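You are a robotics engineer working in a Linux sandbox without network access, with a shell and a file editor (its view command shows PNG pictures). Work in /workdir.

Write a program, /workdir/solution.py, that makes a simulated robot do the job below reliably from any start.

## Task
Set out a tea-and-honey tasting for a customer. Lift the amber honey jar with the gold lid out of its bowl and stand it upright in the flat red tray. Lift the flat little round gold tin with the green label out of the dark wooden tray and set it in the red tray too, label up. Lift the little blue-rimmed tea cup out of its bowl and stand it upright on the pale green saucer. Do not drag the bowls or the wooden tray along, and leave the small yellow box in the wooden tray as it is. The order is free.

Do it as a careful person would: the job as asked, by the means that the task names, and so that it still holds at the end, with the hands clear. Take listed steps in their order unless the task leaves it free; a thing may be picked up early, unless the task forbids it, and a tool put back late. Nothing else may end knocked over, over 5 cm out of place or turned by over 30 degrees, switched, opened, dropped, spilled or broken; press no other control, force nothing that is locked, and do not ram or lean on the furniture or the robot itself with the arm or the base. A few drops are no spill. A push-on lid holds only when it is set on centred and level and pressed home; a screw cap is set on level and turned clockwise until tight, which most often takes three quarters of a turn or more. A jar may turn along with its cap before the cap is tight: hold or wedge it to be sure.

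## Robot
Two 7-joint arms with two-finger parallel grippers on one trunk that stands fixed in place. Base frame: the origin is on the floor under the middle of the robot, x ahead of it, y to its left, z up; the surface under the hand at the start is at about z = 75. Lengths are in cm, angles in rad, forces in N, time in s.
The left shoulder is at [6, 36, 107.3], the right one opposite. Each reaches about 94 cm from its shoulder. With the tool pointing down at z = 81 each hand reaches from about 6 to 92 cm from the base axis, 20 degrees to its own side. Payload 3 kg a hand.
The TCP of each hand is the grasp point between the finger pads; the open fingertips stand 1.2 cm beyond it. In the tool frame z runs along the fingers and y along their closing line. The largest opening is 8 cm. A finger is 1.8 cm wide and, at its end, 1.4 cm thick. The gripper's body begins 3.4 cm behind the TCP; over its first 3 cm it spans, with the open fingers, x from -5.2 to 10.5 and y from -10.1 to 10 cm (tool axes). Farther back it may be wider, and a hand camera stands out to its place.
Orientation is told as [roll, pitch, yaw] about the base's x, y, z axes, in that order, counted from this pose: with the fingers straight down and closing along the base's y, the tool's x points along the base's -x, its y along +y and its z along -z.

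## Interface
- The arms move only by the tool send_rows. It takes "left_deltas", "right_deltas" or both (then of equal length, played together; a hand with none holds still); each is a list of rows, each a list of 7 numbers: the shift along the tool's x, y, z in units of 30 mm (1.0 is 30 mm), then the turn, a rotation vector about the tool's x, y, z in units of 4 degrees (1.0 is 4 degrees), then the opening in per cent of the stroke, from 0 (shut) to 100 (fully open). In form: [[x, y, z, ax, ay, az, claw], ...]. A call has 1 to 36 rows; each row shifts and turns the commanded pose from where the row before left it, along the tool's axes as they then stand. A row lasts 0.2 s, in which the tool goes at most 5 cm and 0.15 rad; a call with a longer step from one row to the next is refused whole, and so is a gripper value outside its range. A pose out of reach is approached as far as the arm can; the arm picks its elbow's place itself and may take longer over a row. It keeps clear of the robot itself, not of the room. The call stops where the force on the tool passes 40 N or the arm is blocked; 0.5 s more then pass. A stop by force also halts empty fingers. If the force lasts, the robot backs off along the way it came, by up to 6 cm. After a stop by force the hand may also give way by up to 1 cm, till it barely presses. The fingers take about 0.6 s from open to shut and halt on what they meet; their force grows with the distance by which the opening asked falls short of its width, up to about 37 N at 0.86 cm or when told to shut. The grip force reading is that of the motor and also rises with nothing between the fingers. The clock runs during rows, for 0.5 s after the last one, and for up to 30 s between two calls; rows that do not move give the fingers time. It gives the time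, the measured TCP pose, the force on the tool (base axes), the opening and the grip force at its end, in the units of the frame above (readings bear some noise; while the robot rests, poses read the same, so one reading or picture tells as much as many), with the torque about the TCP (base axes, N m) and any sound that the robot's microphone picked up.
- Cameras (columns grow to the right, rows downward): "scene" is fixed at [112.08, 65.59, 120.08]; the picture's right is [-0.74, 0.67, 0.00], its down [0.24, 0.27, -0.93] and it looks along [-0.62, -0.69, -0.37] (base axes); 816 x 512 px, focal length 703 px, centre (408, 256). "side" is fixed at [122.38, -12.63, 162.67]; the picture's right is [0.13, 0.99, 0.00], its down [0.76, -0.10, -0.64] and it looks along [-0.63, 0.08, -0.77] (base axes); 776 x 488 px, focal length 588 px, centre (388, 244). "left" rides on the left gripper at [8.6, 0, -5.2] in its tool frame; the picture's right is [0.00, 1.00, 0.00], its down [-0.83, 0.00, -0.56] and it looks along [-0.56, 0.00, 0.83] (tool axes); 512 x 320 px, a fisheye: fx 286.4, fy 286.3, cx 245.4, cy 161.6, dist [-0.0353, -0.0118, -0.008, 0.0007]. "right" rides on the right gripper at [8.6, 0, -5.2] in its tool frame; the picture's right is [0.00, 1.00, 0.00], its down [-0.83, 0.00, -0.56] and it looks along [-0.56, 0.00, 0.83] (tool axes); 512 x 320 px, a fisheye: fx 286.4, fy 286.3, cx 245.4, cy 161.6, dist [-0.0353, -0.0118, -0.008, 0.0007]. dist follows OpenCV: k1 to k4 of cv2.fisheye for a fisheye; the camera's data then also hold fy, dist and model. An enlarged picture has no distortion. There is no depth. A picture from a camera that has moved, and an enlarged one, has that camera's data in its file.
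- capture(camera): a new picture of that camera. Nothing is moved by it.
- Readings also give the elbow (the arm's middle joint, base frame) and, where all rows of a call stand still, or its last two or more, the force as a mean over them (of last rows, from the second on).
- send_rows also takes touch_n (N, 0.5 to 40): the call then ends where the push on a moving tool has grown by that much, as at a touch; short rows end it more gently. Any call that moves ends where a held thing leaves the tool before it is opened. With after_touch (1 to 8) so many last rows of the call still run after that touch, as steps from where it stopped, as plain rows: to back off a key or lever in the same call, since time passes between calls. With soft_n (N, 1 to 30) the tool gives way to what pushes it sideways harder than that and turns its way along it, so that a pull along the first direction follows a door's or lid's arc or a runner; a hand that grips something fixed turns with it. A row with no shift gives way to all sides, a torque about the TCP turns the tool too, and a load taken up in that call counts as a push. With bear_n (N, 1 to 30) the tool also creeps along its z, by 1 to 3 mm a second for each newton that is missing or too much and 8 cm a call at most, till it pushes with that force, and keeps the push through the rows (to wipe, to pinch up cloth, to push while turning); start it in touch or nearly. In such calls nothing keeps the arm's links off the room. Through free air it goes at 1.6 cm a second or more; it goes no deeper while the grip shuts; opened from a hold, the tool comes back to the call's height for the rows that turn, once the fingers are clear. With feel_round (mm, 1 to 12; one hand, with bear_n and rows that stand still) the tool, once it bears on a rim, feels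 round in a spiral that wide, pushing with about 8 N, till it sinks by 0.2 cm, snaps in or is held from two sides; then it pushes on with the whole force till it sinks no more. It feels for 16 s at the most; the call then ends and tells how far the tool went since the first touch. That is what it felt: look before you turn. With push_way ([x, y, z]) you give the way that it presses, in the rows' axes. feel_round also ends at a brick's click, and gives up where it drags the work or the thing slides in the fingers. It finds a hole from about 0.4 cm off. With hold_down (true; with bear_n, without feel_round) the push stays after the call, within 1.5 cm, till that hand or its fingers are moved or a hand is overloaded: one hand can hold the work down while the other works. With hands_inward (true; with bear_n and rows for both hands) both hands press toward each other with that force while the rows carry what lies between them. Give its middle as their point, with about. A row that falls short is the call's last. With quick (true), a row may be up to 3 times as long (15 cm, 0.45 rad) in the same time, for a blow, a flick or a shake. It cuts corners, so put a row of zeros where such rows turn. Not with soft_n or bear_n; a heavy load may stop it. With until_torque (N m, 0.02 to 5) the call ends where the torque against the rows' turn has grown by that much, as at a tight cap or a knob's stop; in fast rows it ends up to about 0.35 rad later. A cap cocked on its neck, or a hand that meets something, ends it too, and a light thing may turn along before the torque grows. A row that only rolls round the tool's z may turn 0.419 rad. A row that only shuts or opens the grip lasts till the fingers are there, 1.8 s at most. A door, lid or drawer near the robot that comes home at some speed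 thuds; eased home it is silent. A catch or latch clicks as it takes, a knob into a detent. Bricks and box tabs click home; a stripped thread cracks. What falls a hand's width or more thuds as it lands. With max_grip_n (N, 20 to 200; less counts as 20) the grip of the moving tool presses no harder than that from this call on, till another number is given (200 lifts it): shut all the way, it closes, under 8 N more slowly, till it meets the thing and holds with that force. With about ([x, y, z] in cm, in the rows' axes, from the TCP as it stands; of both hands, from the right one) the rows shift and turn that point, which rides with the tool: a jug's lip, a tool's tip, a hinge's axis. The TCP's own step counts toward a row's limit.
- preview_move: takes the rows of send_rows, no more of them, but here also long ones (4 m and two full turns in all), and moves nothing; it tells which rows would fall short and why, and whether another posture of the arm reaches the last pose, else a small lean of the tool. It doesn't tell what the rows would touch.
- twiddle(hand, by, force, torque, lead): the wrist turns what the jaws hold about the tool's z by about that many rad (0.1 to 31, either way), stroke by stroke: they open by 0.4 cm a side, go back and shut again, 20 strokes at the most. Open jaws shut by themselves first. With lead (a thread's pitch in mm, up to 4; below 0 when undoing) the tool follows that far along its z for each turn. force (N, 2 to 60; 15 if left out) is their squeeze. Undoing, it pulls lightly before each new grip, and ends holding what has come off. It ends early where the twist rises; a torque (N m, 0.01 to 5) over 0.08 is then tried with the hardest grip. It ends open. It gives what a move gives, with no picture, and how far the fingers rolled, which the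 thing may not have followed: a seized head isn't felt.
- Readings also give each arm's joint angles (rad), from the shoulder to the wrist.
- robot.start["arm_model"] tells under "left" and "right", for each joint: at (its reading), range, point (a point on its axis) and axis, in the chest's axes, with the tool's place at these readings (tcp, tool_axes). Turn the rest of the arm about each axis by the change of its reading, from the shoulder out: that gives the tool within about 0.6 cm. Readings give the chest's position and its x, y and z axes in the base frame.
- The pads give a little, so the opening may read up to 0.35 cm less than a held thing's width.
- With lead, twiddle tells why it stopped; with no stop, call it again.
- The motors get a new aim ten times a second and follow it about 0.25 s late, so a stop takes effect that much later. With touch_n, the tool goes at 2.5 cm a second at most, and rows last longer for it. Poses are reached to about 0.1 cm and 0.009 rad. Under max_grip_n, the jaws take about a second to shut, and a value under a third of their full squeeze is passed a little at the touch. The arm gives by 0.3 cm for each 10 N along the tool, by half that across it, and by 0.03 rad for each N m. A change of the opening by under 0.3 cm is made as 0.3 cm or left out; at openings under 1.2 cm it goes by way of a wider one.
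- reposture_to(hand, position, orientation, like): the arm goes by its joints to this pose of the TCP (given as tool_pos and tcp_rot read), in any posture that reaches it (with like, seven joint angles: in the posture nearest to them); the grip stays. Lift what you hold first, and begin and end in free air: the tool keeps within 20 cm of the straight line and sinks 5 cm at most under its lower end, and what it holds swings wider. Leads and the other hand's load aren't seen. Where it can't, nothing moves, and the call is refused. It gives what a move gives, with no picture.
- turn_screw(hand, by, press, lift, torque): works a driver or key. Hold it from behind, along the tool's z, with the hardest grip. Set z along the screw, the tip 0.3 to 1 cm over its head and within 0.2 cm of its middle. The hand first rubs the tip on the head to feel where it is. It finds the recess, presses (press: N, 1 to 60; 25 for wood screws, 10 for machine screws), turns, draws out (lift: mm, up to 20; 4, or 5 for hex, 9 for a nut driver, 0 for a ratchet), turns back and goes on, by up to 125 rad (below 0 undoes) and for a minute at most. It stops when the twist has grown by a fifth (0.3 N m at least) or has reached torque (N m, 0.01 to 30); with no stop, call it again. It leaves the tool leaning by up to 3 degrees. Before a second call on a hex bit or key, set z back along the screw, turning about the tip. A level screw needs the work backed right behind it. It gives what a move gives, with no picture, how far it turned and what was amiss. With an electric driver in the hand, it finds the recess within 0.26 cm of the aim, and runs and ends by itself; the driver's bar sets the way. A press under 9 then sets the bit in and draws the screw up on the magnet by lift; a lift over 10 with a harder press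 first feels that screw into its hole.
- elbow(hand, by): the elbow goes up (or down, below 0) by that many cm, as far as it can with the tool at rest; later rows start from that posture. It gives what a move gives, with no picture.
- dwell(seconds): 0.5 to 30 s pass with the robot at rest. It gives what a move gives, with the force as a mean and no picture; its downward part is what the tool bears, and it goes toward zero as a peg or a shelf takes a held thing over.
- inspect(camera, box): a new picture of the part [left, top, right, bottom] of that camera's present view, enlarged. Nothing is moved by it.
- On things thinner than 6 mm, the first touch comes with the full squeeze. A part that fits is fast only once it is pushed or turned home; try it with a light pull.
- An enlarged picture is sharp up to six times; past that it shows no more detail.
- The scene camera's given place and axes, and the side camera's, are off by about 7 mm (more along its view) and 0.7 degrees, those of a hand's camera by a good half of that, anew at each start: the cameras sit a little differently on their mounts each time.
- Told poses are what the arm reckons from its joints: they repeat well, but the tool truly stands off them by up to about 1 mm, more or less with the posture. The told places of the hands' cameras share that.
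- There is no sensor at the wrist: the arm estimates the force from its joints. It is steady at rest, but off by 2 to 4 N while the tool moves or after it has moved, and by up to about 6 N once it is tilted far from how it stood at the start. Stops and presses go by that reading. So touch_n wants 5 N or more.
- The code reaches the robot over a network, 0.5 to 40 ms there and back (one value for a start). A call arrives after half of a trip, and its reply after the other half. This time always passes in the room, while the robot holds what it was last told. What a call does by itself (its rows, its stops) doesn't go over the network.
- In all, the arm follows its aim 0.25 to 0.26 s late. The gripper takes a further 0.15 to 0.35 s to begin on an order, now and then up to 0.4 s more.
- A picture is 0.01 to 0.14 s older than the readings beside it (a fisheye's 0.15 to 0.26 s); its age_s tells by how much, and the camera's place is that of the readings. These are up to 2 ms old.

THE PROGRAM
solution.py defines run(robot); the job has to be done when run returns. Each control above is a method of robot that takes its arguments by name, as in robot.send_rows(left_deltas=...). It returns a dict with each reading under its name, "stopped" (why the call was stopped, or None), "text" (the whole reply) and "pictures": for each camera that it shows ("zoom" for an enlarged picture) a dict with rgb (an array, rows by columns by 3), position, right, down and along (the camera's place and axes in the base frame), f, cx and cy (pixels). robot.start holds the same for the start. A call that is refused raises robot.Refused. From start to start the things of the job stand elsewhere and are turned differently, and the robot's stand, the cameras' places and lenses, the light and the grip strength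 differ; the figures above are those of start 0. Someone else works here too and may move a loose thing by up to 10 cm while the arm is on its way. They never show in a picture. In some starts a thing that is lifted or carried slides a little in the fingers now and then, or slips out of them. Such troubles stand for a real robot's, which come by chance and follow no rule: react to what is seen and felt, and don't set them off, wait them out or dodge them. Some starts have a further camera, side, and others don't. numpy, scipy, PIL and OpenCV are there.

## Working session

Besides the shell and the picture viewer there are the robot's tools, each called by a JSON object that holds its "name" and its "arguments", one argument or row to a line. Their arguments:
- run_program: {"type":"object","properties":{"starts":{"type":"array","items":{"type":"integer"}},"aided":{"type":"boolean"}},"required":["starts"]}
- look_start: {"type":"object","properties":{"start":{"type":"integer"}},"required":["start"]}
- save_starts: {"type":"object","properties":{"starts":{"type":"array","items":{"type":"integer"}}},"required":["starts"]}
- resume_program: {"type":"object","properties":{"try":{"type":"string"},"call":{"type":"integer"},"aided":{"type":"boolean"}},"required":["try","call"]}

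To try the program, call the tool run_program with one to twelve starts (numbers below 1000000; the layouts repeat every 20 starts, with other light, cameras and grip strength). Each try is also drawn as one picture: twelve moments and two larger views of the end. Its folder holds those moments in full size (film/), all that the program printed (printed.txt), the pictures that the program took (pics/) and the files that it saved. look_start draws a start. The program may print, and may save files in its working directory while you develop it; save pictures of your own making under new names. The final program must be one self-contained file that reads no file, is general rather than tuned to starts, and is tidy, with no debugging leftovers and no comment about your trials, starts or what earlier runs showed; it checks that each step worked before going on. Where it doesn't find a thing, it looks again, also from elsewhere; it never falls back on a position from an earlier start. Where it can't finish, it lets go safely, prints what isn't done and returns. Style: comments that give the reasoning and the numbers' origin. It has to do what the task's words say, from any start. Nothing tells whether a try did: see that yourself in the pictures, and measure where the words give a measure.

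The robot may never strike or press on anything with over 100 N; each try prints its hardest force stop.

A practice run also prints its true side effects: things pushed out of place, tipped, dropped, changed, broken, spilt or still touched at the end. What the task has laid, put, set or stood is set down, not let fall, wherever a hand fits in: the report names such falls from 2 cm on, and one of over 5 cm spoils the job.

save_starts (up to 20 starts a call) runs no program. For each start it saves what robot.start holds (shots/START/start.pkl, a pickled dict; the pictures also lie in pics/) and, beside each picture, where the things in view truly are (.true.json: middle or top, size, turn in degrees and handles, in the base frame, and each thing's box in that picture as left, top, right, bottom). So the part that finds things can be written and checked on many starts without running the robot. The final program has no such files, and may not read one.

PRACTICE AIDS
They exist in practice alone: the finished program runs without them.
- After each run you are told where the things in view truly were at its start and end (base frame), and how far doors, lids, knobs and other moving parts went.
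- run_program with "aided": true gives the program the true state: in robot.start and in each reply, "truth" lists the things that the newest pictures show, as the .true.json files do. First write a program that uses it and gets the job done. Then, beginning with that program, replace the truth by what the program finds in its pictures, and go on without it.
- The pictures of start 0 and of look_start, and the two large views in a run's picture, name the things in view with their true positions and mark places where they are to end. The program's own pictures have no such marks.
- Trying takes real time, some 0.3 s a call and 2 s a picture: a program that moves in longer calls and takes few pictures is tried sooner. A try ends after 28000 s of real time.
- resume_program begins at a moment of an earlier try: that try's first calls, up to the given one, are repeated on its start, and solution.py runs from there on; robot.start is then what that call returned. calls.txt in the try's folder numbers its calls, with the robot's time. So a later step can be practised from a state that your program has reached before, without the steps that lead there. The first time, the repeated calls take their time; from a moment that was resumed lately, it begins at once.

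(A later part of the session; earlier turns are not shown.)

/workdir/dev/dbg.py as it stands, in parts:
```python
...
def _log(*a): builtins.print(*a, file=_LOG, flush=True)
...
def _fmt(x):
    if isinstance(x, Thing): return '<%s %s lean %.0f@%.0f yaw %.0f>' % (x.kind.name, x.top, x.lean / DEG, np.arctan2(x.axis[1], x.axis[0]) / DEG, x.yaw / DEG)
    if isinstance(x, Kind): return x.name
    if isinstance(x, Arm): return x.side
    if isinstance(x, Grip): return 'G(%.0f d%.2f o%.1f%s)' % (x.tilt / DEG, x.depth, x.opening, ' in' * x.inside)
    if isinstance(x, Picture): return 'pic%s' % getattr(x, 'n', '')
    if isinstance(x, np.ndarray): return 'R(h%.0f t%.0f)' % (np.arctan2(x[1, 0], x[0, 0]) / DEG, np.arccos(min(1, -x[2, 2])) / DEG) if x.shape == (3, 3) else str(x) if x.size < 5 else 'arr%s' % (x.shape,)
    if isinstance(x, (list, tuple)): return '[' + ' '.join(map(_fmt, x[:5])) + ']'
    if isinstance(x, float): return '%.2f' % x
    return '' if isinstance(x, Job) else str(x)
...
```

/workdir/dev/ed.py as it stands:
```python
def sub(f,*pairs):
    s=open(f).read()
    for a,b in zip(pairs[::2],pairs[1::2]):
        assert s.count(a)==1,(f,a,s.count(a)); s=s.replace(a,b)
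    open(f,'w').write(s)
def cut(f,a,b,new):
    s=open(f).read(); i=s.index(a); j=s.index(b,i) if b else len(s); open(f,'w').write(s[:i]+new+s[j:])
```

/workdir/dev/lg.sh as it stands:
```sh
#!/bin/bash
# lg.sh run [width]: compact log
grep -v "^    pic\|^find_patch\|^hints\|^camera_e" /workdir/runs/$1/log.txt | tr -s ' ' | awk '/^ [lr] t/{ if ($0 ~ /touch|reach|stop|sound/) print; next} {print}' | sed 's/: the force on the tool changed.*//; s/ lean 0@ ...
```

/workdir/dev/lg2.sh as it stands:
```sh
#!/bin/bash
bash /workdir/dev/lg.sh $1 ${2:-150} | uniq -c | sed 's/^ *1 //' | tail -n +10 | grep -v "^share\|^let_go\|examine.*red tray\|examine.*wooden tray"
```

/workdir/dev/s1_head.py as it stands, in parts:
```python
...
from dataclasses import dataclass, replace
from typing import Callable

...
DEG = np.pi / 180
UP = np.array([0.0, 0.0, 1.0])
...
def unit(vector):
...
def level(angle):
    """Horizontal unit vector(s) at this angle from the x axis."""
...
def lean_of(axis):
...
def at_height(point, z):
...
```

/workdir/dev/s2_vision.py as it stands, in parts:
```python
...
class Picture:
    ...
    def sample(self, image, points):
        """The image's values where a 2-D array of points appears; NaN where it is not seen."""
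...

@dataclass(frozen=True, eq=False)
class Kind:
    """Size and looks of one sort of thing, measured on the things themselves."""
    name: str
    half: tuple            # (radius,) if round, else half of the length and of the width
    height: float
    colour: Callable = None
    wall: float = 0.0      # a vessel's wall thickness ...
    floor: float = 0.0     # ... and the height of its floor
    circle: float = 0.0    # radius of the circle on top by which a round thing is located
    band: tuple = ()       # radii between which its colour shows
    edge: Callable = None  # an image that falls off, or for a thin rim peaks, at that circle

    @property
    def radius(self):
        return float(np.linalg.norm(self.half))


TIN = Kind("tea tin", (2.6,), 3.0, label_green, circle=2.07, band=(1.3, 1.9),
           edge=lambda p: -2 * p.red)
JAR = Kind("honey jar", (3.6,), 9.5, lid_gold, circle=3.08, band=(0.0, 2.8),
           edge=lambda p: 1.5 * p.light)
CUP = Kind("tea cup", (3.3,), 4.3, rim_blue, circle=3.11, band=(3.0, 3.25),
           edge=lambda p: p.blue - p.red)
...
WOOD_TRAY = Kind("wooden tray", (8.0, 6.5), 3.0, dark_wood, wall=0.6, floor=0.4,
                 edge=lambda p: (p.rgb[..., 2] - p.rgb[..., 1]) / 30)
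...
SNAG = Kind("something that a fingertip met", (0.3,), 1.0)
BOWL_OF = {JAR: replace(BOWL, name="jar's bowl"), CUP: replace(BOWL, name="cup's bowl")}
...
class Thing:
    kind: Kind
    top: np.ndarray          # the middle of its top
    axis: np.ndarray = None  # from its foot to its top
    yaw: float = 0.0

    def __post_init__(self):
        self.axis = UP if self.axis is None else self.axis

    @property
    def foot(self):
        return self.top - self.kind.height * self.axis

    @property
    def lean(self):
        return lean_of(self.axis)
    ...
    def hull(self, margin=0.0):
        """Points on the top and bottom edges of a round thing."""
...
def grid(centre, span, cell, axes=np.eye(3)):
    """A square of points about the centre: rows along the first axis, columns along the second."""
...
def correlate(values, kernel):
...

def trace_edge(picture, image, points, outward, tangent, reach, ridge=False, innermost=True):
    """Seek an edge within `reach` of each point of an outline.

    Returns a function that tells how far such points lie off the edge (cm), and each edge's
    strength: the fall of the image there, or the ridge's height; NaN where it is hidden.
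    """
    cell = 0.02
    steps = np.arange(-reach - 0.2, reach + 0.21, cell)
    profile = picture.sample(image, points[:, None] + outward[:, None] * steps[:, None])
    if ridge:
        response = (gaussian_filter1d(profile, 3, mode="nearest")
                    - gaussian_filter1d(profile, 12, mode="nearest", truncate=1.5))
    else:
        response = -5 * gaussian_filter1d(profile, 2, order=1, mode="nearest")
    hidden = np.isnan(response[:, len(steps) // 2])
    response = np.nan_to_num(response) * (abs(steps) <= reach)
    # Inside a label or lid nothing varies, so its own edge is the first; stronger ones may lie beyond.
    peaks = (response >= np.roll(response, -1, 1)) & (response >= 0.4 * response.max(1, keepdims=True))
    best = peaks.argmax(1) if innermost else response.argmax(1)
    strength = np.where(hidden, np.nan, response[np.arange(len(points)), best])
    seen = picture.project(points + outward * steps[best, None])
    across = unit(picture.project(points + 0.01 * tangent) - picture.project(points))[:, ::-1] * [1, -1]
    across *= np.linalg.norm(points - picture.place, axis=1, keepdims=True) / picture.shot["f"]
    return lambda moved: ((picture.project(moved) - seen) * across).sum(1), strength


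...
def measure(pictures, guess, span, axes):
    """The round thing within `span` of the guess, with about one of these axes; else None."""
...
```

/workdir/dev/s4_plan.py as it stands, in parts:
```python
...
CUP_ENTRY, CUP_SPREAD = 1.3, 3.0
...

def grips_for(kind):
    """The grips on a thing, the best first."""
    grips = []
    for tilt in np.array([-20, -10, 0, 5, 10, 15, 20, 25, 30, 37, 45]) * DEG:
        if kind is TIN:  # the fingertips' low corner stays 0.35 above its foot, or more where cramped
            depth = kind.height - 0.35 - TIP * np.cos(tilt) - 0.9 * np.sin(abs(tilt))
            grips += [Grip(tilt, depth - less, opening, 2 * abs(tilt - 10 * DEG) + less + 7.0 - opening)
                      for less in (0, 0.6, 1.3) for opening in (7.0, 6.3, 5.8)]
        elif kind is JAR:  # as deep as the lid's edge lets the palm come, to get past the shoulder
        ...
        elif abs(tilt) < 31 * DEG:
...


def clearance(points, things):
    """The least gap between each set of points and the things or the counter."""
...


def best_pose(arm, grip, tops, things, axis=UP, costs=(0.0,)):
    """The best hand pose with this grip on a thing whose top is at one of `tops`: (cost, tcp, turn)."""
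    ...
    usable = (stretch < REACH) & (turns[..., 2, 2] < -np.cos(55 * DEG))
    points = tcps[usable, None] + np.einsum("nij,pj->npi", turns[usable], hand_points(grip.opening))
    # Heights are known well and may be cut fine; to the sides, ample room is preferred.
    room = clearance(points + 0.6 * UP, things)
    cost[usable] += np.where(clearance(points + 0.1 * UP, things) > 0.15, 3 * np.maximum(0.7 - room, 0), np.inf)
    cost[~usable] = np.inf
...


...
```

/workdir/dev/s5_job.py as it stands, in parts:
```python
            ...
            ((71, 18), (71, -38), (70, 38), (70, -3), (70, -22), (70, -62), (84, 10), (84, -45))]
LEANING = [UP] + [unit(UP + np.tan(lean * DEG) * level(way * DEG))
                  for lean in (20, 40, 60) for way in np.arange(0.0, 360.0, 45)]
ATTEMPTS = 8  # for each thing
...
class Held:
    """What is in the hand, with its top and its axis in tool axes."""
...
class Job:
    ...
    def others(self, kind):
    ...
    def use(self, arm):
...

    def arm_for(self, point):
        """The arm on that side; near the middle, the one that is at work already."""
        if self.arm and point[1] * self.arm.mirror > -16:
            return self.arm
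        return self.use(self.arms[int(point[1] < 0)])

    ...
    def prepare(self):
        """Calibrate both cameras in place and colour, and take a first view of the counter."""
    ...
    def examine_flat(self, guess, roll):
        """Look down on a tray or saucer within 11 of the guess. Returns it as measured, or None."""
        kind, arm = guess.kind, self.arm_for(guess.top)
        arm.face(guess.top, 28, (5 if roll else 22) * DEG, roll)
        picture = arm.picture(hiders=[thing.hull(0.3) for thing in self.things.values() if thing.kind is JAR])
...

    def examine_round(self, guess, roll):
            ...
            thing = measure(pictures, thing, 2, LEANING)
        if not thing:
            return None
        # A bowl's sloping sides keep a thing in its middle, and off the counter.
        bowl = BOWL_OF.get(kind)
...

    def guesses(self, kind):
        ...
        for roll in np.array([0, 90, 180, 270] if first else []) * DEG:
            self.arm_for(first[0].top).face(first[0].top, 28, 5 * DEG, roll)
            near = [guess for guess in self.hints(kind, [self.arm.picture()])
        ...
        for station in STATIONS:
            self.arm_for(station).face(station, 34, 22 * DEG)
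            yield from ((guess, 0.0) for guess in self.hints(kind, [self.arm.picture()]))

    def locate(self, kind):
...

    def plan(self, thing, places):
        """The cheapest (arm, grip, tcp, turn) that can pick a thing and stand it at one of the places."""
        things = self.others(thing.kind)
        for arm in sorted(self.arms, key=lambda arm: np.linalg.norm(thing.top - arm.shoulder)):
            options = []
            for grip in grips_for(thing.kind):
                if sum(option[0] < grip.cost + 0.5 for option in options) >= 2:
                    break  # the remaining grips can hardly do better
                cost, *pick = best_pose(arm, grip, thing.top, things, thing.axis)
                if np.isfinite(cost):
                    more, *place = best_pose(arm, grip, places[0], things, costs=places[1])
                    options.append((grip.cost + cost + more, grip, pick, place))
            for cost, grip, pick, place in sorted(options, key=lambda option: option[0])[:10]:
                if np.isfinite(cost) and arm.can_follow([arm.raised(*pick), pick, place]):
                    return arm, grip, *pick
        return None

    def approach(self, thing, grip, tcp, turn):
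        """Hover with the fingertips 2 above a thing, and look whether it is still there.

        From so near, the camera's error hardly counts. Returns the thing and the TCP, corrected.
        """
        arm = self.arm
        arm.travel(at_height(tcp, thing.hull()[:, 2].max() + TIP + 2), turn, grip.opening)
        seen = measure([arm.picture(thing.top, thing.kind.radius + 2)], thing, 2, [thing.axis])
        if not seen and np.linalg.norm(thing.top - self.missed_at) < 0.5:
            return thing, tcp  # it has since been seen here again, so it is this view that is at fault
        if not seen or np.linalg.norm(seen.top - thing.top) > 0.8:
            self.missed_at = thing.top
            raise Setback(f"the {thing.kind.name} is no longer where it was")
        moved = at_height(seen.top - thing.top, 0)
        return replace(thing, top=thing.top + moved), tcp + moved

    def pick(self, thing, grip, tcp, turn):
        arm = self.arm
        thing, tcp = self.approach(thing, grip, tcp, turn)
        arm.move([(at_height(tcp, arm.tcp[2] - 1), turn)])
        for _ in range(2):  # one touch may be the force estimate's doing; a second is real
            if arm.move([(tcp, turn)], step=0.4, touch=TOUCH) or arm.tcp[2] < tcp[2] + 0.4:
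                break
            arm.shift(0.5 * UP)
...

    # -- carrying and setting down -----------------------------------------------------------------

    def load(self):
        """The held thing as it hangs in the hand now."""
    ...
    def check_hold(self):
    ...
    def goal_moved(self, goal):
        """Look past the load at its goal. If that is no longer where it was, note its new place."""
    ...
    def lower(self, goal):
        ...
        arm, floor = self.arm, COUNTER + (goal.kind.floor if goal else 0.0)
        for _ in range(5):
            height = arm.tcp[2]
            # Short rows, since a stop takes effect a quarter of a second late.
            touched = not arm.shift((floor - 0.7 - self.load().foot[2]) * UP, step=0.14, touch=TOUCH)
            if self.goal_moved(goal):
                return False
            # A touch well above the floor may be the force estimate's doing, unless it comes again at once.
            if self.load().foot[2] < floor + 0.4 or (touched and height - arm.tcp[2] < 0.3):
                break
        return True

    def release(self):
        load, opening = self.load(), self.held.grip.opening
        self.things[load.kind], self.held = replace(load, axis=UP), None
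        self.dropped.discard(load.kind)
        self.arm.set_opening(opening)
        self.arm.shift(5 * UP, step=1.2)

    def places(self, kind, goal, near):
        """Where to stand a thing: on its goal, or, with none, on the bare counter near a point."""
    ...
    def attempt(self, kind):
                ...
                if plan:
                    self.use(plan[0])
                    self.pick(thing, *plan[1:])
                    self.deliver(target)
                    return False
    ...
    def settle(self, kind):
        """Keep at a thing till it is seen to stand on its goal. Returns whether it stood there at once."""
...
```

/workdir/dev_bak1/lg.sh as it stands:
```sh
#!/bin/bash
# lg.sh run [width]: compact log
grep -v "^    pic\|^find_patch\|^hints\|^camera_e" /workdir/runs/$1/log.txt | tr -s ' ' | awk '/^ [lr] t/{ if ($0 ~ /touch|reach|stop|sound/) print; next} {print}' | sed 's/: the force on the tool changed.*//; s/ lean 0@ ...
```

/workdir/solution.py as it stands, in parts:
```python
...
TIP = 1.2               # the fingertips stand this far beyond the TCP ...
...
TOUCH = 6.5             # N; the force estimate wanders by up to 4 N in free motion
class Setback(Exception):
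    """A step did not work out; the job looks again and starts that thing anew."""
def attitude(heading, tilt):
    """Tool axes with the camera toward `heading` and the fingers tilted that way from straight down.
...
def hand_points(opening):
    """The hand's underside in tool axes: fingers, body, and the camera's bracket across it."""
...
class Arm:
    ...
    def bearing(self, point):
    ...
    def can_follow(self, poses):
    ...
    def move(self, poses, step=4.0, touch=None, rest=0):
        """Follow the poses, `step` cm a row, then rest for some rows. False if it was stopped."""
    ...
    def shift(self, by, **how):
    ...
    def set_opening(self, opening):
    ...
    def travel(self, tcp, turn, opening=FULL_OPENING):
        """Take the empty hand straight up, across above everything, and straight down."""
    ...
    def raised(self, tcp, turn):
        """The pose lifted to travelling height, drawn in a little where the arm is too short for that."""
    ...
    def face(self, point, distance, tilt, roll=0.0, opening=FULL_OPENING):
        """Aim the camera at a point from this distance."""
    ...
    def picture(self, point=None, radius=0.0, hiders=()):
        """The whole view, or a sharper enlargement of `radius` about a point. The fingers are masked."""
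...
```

```bash
cd /workdir && g(){ dev/lg2.sh $1 | awk '/^carry/{c=1} /DROP|^lower|PRINT/{c=0} !c' | grep -v "^sag\|jar\|^approach\|^lower\|^release\|not in the fing\|saucer\|touch *$" | sed 's/ ([0-9.]*s)//; s/ yaw -\?[0-9.]*$//; s/tea //' | cut -c1-110; }; g 016_start21 | head -58; echo ==26; g 016_start26 | grep -A9 -m1 "settle cup"; echo ==27; g 016_start27 | head -9;  echo ==28; g 016_start28 | head -32
```

```text
examine -> <cup [ 71.04 -20.65 79.98]>
settle tin
examine -> <tin [69.85 22.34 78.37]>
plan -> [left G(15 d1.26 o7.0) [69.85 22.34 77.14] R(h-12 t15)]
DROP
 T tin [71.0, 4.9, 77.3] tilt 9 z [75.3, 79.3]
examine -> <tin [71.15 4.86 78.71] lean 10@-1>
plan -> [left G(15 d1.26 o7.0) [70.94 4.86 77.47] R(h-25 t7)]
DROP
 T tin [72.1, 4.0, 76.9] tilt 0 z [75.4, 78.4]
examine -> <tin [71.88 4.08 78.35]>
plan -> [left G(15 d1.26 o7.0) [71.88 4.08 77.14] R(h-26 t15)]
DROP
 T tin [72.8, 2.9, 76.9] tilt 0 z [75.4, 78.4]
examine -> <tin [72.63 2.9 78.33]>
plan -> [left G(15 d1.26 o7.0) [72.63 2.9 77.14] R(h-26 t15)]
DROP
 T tin [73.0, 1.4, 76.9] tilt 0 z [75.4, 78.4]
examine -> <tin [72.81 1.43 78.4 ]>
plan -> [left G(15 d1.26 o7.0) [72.81 1.43 77.14] R(h-27 t15)]
DROP
 T tin [73.0, 1.4, 76.9] tilt 0 z [75.4, 78.4]
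examine -> <tin [72.82 1.48 78.41]>
plan -> [left G(15 d1.26 o7.0) [72.82 1.48 77.14] R(h-27 t15)]
 l t 198.3 n 20 [74.14, -3.03, 77.19] F [-1.0, -0.7, 1.8] w 5.1 g 34.2 q6 0.56 touch STOP 20 (left hand)
 T tin [74.2, -3.1, 76.9] tilt 0 z [75.4, 78.4]
examine -> <tin [73.95 -3.02 78.37]>
plan -> [left G(5 d2.79 o8.0) [73.98 39.33 83.75] R(h3 t5)]
 l t 243.6 n 24 [74.06, 5.26, 82.3] F [-0.2, -1.8, -2.6] w 7.04 g 34.2 q6 0.80 touch STOP 21 (left hand)
settle cup
examine -> <cup [ 71.05 -20.64 79.98]>
plan -> [right G(10 d0.48 o1.3 in) [ 70.85 -20.69 79.52] R(h13 t10)]
 T cup [71.0, -20.6, 77.9] tilt 2 z [75.6, 80.2]
DROP
 T cup [67.8, -25.7, 82.9] tilt 12 z [79.9, 85.8]
 T cup [66.5, -28.1, 77.4] tilt 61 z [72.6, 82.2]
examine -> None
examine -> None
examine -> None
examine -> <cup [ 65.6 -29.67 78.61] lean 60@-128>
plan -> [right G(-10 d0.48 o1.3 in) [ 65.98 -29.32 78.54] R(h16 t51)]
PRINT Looking again, as the cup is no longer where it was.
examine -> None
examine -> None
examine -> <cup [ 65.59 -29.66 78.62] lean 60@-128>
plan -> [right G(-10 d0.48 o1.3 in) [ 65.97 -29.32 78.55] R(h16 t52)]
 r t 403.5 n 13 [65.98, -29.41, 81.05] F [-0.4, -0.7, -1.0] w 1.27 g 0.0 q6 0.13 touch STOP 9 (right hand)
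 T cup [67.0, -28.1, 77.5] tilt 54 z [73.1, 82.0]
 T cup [66.9, -28.1, 77.5] tilt 57 z [72.9, 82.0]
 r t 405.7 n 8 [65.97, -29.34, 80.65] F [-0.8, -1.2, -1.4] w 1.27 g 0.1 q6 0.12 touch STOP 5 (right hand)
 T cup [67.0, -27.9, 77.6] tilt 51 z [73.1, 82.1]
 T cup [67.1, -28.1, 77.5] tilt 55 z [73.1, 81.9]
PRINT Looking again, as the hand met something on its way down to the cup.
 T cup [66.6, -28.1, 77.4] tilt 61 z [72.6, 82.2]
examine -> None
examine -> None
examine -> <cup [ 65.64 -29.63 78.62] lean 60@-128>
plan -> [right G(-10 d0.48 o1.3 in) [ 66.03 -29.29 78.54] R(h16 t52)]
==26
settle cup
examine -> <cup [ 71.13 -20.65 79.89]>
plan -> [right G(10 d0.48 o1.3 in) [ 70.93 -20.7 79.52] R(h13 t10)]
DROP
 T cup [70.5, -21.1, 78.1] tilt 61 z [73.3, 82.9]
examine -> <cup [ 72.08 -20.1 78.87] lean 60@27>
      2 plan -> None
PRINT Leaving the cup for now, as no grip fits the tea cup.
settle tin
examine -> <tin [73.99 -3.01 78.27]>
==27
examine -> <cup [ 76.21 -20.43 80.06]>
settle tin
examine -> <tin [75.05 22.36 78.22]>
plan -> [left G(25 d1.18 o7.0) [75.05 22.36 77.22] R(h-11 t25)]
DROP
 T tin [74.9, 18.3, 78.2] tilt 41 z [75.0, 81.3]
examine -> <tin [74.91 19.37 79.17] lean 41@90>
      2 plan -> None
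PRINT Leaving the tin for now, as no grip fits the tea tin.
==28
examine -> <cup [ 71.04 -30.7 80.1 ]>
settle tin
examine -> <tin [69.97 12.39 78.41]>
plan -> [left G(25 d1.18 o7.0) [69.97 12.39 77.22] R(h-20 t25)]
DROP
 T tin [68.2, 6.3, 79.5] tilt 0 z [78.0, 81.0]
examine -> <tin [68.2 6.32 81.05]>
plan -> [left G(30 d1.16 o7.0) [68.2 6.32 79.89] R(h-26 t30)]
DROP
 T tin [71.3, -4.8, 76.9] tilt 0 z [75.4, 78.4]
examine -> <tin [71.29 -4.71 78.44]>
plan -> [right G(10 d1.31 o7.0) [71.29 -4.71 77.09] R(h16 t10)]
DROP
 T tin [73.6, -8.7, 76.9] tilt 0 z [75.4, 78.4]
examine -> <tin [73.46 -8.75 78.38]>
examine -> None
examine -> None
examine -> None
plan -> [right G(10 d1.31 o7.0) [73.46 -8.75 77.09] R(h22 t10)]
 T tin [73.3, -14.7, 76.9] tilt 0 z [75.4, 78.4]
PRINT Looking again, as the tin is no longer where it was.
examine -> <tin [ 73.19 -14.8 78.38]>
examine -> None
examine -> None
examine -> None
plan -> [right G(10 d1.31 o7.0) [ 73.19 -14.8 77.09] R(h28 t10)]
DROP
 T tin [73.4, -14.8, 76.9] tilt 0 z [75.4, 78.4]
examine -> <tin [ 73.31 -14.84 78.48]>
plan -> [right G(10 d1.31 o7.0) [ 73.31 -14.84 77.09] R(h27 t10)]
DROP
 T tin [73.5, -14.9, 76.9] tilt 0 z [75.4, 78.4]
```

```bash
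cd /workdir/dev && python - <<'E'
from ed import *
sub('s2_vision.py','''def trace_edge(''','''def centred(picture, guess, span):
    """The guess shifted onto the middle of the nearest blot of its colour, however that is slanted."""
    cell = 0.2
    points = grid(guess.top, span, cell)
    blot = np.exp(-0.5 * (np.linalg.norm(grid(0 * UP, 5, cell), axis=-1) / guess.kind.circle) ** 2)
    score = correlate(picture.sample(guess.kind.colour(picture), points), blot) * cell ** 2
    return replace(guess, top=points.reshape(-1, 3)[score.argmax()]) if score.max() > 1 else guess


def trace_edge(''')
sub('s4_plan.py','''    points = tcps[usable, None] + np.einsum("nij,pj->npi", turns[usable], hand_points(grip.opening))
''','''    points = tcps[usable, None] + np.einsum("nij,pj->npi", turns[usable], hand_points(grip.opening))
    if lean_of(axis) > 0:  # the hand comes in along the thing's axis
        points = np.concatenate([points + part * grip.stroke * axis for part in (0, 0.5, 1)], 1)
''','''    @property
    def top(self):
''','''    @property
    def stroke(self):
        """The way in, from where the fingertips are 2 off the thing."""
        return self.depth + TIP + 2

    @property
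    def top(self):
''','''def clearance(''','''def righted(thing, by):
    """The thing turned toward the upright, about its middle, by up to this angle."""
    axis = Rotation.from_rotvec(by * unit(np.cross(thing.axis, UP))).apply(thing.axis) if by < thing.lean else UP
    return Thing(thing.kind, thing.top + thing.kind.height / 2 * (axis - thing.axis), axis)


def clearance(''','''def grips_for(kind):''','''@dataclass
class Plan:
    """A pick: the hand's pose for this grip on a thing that is taken to have this axis."""
    arm: Arm
    grip: Grip
    axis: np.ndarray
    tcp: np.ndarray
    turn: np.ndarray


def grips_for(kind):''')
f='s5_job.py'
sub(f,'''LEANING = [UP] + [unit(UP + np.tan(lean * DEG) * level(way * DEG))
                  for lean in (20, 40, 60) for way in np.arange(0.0, 360.0, 45)]''',
'''# Axes from which a fit finds its way to any lean, up to a tin that stands on its edge.
LEANING = [UP] + [unit(UP + np.tan(lean * DEG) * level(way * DEG))
                  for lean, step in ((20, 60), (40, 45), (62, 30), (85, 20)) for way in np.arange(0.0, 360.0, step)]''',
'''    def arm_for(self, point):
        """The arm on that side; near the middle, the one that is at work already."""
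        if self.arm and point[1] * self.arm.mirror > -16:
''','''    def arm_for(self, point, strictly=False):
        """The arm on that side; near the middle, the one that is at work already will mostly do."""
        if self.arm and not strictly and point[1] * self.arm.mirror > -16:
''','''        kind, arm = guess.kind, self.arm_for(guess.top)
        arm.face(guess.top, 28,''','''        kind, arm = guess.kind, self.arm_for(guess.top, strictly=roll > 0)
        arm.face(guess.top, 28,''',
'''            self.arm_for(first[0].top).face(''','''            self.arm_for(first[0].top, strictly=True).face(''',
'''            self.arm_for(station).face(''','''            self.arm_for(station, strictly=True).face(''',
'''                    self.use(plan[0])
                    self.pick(thing, *plan[1:])
''','''                    self.pick(thing, plan)
''')
cut(f,'''        kind, arm = guess.kind, self.arm_for(guess.top)
        arm.face(guess.top, 26''','''        if not thing:
            return None
        # A bowl''','''        kind, arm = guess.kind, self.arm_for(guess.top, strictly=roll > 0)
        arm.face(guess.top, 26, (0 if roll else 12) * DEG, roll)  # a slanting view shows a lean best
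        pictures = [arm.picture(guess.top, kind.radius + 5)]
        if kind is not JAR:  # its gold is too much like the counter
            guess = centred(pictures[0], guess, kind.radius + 5)
        thing = measure(pictures, guess, 4 if kind is JAR else 2, LEANING)
        if thing and thing.lean > 0:  # one view leaves two ways in which a circle may lean, so face it
            roll = arm.roll(thing.top, attitude(np.arctan2(thing.axis[1], thing.axis[0]), 0.0))
            arm.face(thing.top, 28, -8 * DEG, np.clip(roll, -15 * DEG, 280 * DEG))
            pictures.append(arm.picture(thing.top, kind.radius + 3))
            thing = measure(pictures, thing, 1.5, LEANING)
''')
cut(f,'    def plan(self','    # -- carrying','''    def plan(self, thing, places):
        """The cheapest way to pick a thing that also lets it be stood at one of the places, or None."""
        things = self.others(thing.kind)
        # Where the hand cannot lean as far as the tin does, it takes it askew; let go, it sinks flat.
        slacks = (0, 18, 35) if thing.kind is TIN and thing.lean > 0 else (0,)
        arms = sorted(self.arms, key=lambda arm: np.linalg.norm(thing.top - arm.shoulder))
        for arm, slack in product(arms, slacks):
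            taken, options = righted(thing, slack * DEG), []
            for grip in grips_for(thing.kind):
                if sum(option[0] < grip.cost + 0.5 for option in options) >= 2:
                    break  # the remaining grips can hardly do better
                if slack and (grip.opening < 6.2 or grip.depth < 0.4):
                    continue  # askew it is 6 wide, and that only about its middle
                cost, *pick = best_pose(arm, grip, taken.top, things, taken.axis)
                if np.isfinite(cost):
                    more, *place = best_pose(arm, grip, places[0], things, costs=places[1])
                    options.append((grip.cost + cost + more, grip, pick, place))
            for cost, grip, pick, place in sorted(options, key=lambda option: option[0])[:10]:
                if np.isfinite(cost) and arm.can_follow([arm.raised(*pick), pick, place]):
                    return Plan(arm, grip, taken.axis, *pick)
        return None

    def approach(self, thing, plan):
        """Hover just off a thing, and look whether it is still there.

        From so near, the camera's error hardly counts. Returns by how much to correct its place.
        """
        arm = self.use(plan.arm)
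        arm.travel(plan.tcp + plan.grip.stroke * plan.axis, plan.turn, plan.grip.opening)
        seen = measure([arm.picture(thing.top, thing.kind.radius + 2)], thing, 2, [thing.axis])
        if not seen and np.linalg.norm(thing.top - self.missed_at) < 0.5:
            return np.zeros(3)  # it has since been seen here again, so it is this view that is at fault
        if not seen or np.linalg.norm(seen.top - thing.top) > 0.8:
            self.missed_at = thing.top
            raise Setback(f"the {thing.kind.name} does not show where it was")
        return at_height(seen.top - thing.top, 0)

    def pick(self, thing, plan):
        arm, grip, turn = plan.arm, plan.grip, plan.turn
        tcp = plan.tcp + self.approach(thing, plan)
        arm.move([(tcp + (grip.stroke - 1) * plan.axis, turn)])
        for _ in range(2):  # one touch may be the force estimate's doing; a second is real
            if arm.move([(tcp, turn)], step=0.4, touch=TOUCH) or np.linalg.norm(arm.tcp - tcp) < 0.4:
                break
            arm.shift(0.5 * plan.axis)
        else:
            self.snags += [Thing(SNAG, arm.tcp + turn @ [0, side * (grip.opening / 2 + 1.2), TIP])
                           for side in (-1, 1) if not grip.inside]
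            arm.move([(tcp + grip.stroke * plan.axis, turn)], step=1.0)
            raise Setback(f"the hand met something on its way in to the {thing.kind.name}")
        # A thing that is taken askew hangs lower, and counts as an upright one that has sagged.
        top = plan.tcp + turn @ grip.top
        droop = ((top - thing.hull()) @ plan.axis).max() - thing.kind.height
        self.held = Held(thing.kind, grip, grip.top + (tcp - arm.tcp - droop * plan.axis) @ turn, plan.axis @ turn)
        self.held.askew = droop > 0.2
        self.snags = []
        self.lifted.add(thing.kind)
        arm.set_opening(CUP_SPREAD if grip.inside else 0.0)
        self.check_hold()

''')
sub(f,'''@ turn, plan.axis @ turn)
        self.held.askew = droop > 0.2
''','''@ turn,
                         plan.axis @ turn, askew=droop > 0.2)
''','''    top: np.ndarray
    axis: np.ndarray


class Job''','''    top: np.ndarray
    axis: np.ndarray
    askew: bool


class Job''','''        load, opening = self.load(), self.held.grip.opening
        self.things[load.kind], self.held = replace(load, axis=UP), None
        self.dropped.discard(load.kind)
        self.arm.set_opening(opening)
''','''        load, held = self.load(), self.held
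        self.things[load.kind], self.held = replace(load, axis=UP), None
        if not held.askew:
            self.dropped.discard(load.kind)
        self.arm.set_opening(held.grip.opening)
''')
cut(f,'''        for _ in range(5):
            height''','    def release','''        for _ in range(5):
            height = arm.tcp[2]
            # Short rows, since a stop takes effect a quarter of a second late.
            touched = not arm.shift(min(floor - 0.7 - self.load().foot[2], -0.6) * UP, step=0.14, touch=TOUCH)
            if self.goal_moved(goal):
                return False
            # A touch well above the floor may be the force estimate's doing, unless it comes again at once.
            if touched and (self.load().foot[2] < floor + 0.4 or height - arm.tcp[2] < 0.3):
                break
        return True

''')
sub('s1_head.py','from typing','from itertools import product\nfrom typing')
sub('dbg.py',"    if isinstance(x, Kind)","    if isinstance(x, Plan): return _fmt([x.arm, x.grip, x.tcp, x.turn, 'ax%.0f' % (lean_of(x.axis) / DEG)])\n    if isinstance(x, Kind)")
E
cat > x_drop.py <<'E'
# dev test: carry the tin to a chosen offset from its tray's middle and open the fingers there
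SPOTS = [[(-4, -4.6), (-5.5, -7.4), (-4.5, 3.0)], [(-5, -7.8), (-4.7, -3.2), (-6.5, 0)], [(-4.7, 3.2), (-4, -5.3), (-3, -8.3)], [(-9, 0), (-4, 4.2), (-5, -7.1)]]
_carry = Job.carry; _st = {}; ATTEMPTS = 12
def _c(s, *a):
    todo = _st.setdefault('todo', SPOTS[int(round(s.things[WOOD_TRAY].top[1] - 12.3) / 5) + (s.things[WOOD_TRAY].top[0] > 77)])
    if s.held.kind is TIN and todo and not s.held.askew and s.held.grip.depth > 0.4:
        o = s.things[WOOD_TRAY].top + np.r_[todo.pop(0), 0]; turn = attitude(s.arm.bearing(o), s.held.grip.tilt)
        _carry(s, o - turn @ s.held.top, turn); _log('DROP'); s.arm.set_opening(6.5); s.arm.shift(3 * UP, rest=4); s.check_hold()
    _carry(s, *a)
Job.carry = _c
def _r(s):
    s.prepare(); s.locate(JAR); s.things[BOWL_OF[CUP]] = Thing(BOWL_OF[CUP], s.things[JAR].top + [-3, -60, -5.5]); s.settle(TIN); s.done |= {CUP, JAR}
Job.run = _r
print = lambda *a: _log('PRINT', *a)
E
./mk.sh x_drop.py; cd /tmp && python -c "import runpy; runpy.run_path('/workdir/solution.py')"
```

```text
1285 ../solution.py
```

```bash
cd /workdir; ls; ls dev; cat dev/x_drop.py; cat mk.sh dev/mk.sh 2>/dev/null; wc -l solution.py
```

```text
__pycache__
dev
dev_bak1
pics
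runs
shots
solution.py
start0
cal.py
col.py
common.py
dbg.py
e1.py
e2.py
e3.py
e4.py
e5.py
ed.py
h.py
lg.sh
lg2.sh
lib0.py
lib1.py
m_left.png
m_right.png
m_scene.png
m_side.png
mk.sh
mos.py
pads.py
s1_head.py
s2_vision.py
s3_arm.py
s4_plan.py
s5_job.py
sq.py
t1.py
t2.py
t3.py
t4.py
t5.py
t6.py
t7.py
t8.py
t9.py
v1.png
v2.png
v3.png
x_drop.py
# dev test: carry the tin to a chosen offset from its tray's middle and open the fingers there
SPOTS = [[(-4, -4.6), (-5.5, -7.4), (-4.5, 3.0)], [(-5, -7.8), (-4.7, -3.2), (-6.5, 0)], [(-4.7, 3.2), (-4, -5.3), (-3, -8.3)], [(-9, 0), (-4, 4.2), (-5, -7.1)]]
_carry = Job.carry; _st = {}; ATTEMPTS = 12
def _c(s, *a):
    todo = _st.setdefault('todo', SPOTS[int(round(s.things[WOOD_TRAY].top[1] - 12.3) / 5) + (s.things[WOOD_TRAY].top[0] > 77)])
    if s.held.kind is TIN and todo and not s.held.askew and s.held.grip.depth > 0.4:
        o = s.things[WOOD_TRAY].top + np.r_[todo.pop(0), 0]; turn = attitude(s.arm.bearing(o), s.held.grip.tilt)
        _carry(s, o - turn @ s.held.top, turn); _log('DROP'); s.arm.set_opening(6.5); s.arm.shift(3 * UP, rest=4); s.check_hold()
    _carry(s, *a)
Job.carry = _c
def _r(s):
    s.prepare(); s.locate(JAR); s.things[BOWL_OF[CUP]] = Thing(BOWL_OF[CUP], s.things[JAR].top + [-3, -60, -5.5]); s.settle(TIN); s.done |= {CUP, JAR}
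Job.run = _r
print = lambda *a: _log('PRINT', *a)
#!/bin/bash
# mk.sh [extra files]: build solution.py with the debug wrapper; mk.sh final: without
cd /workdir/dev; if [ "$1" = final ]; then cat s[0-9]_*.py > ../solution.py; else cat s[0-9]_*.py dbg.py "$@" > ../solution.py; fi; python -m py_compile ../solution.py; wc -l ../solution.py
1285 solution.py
```

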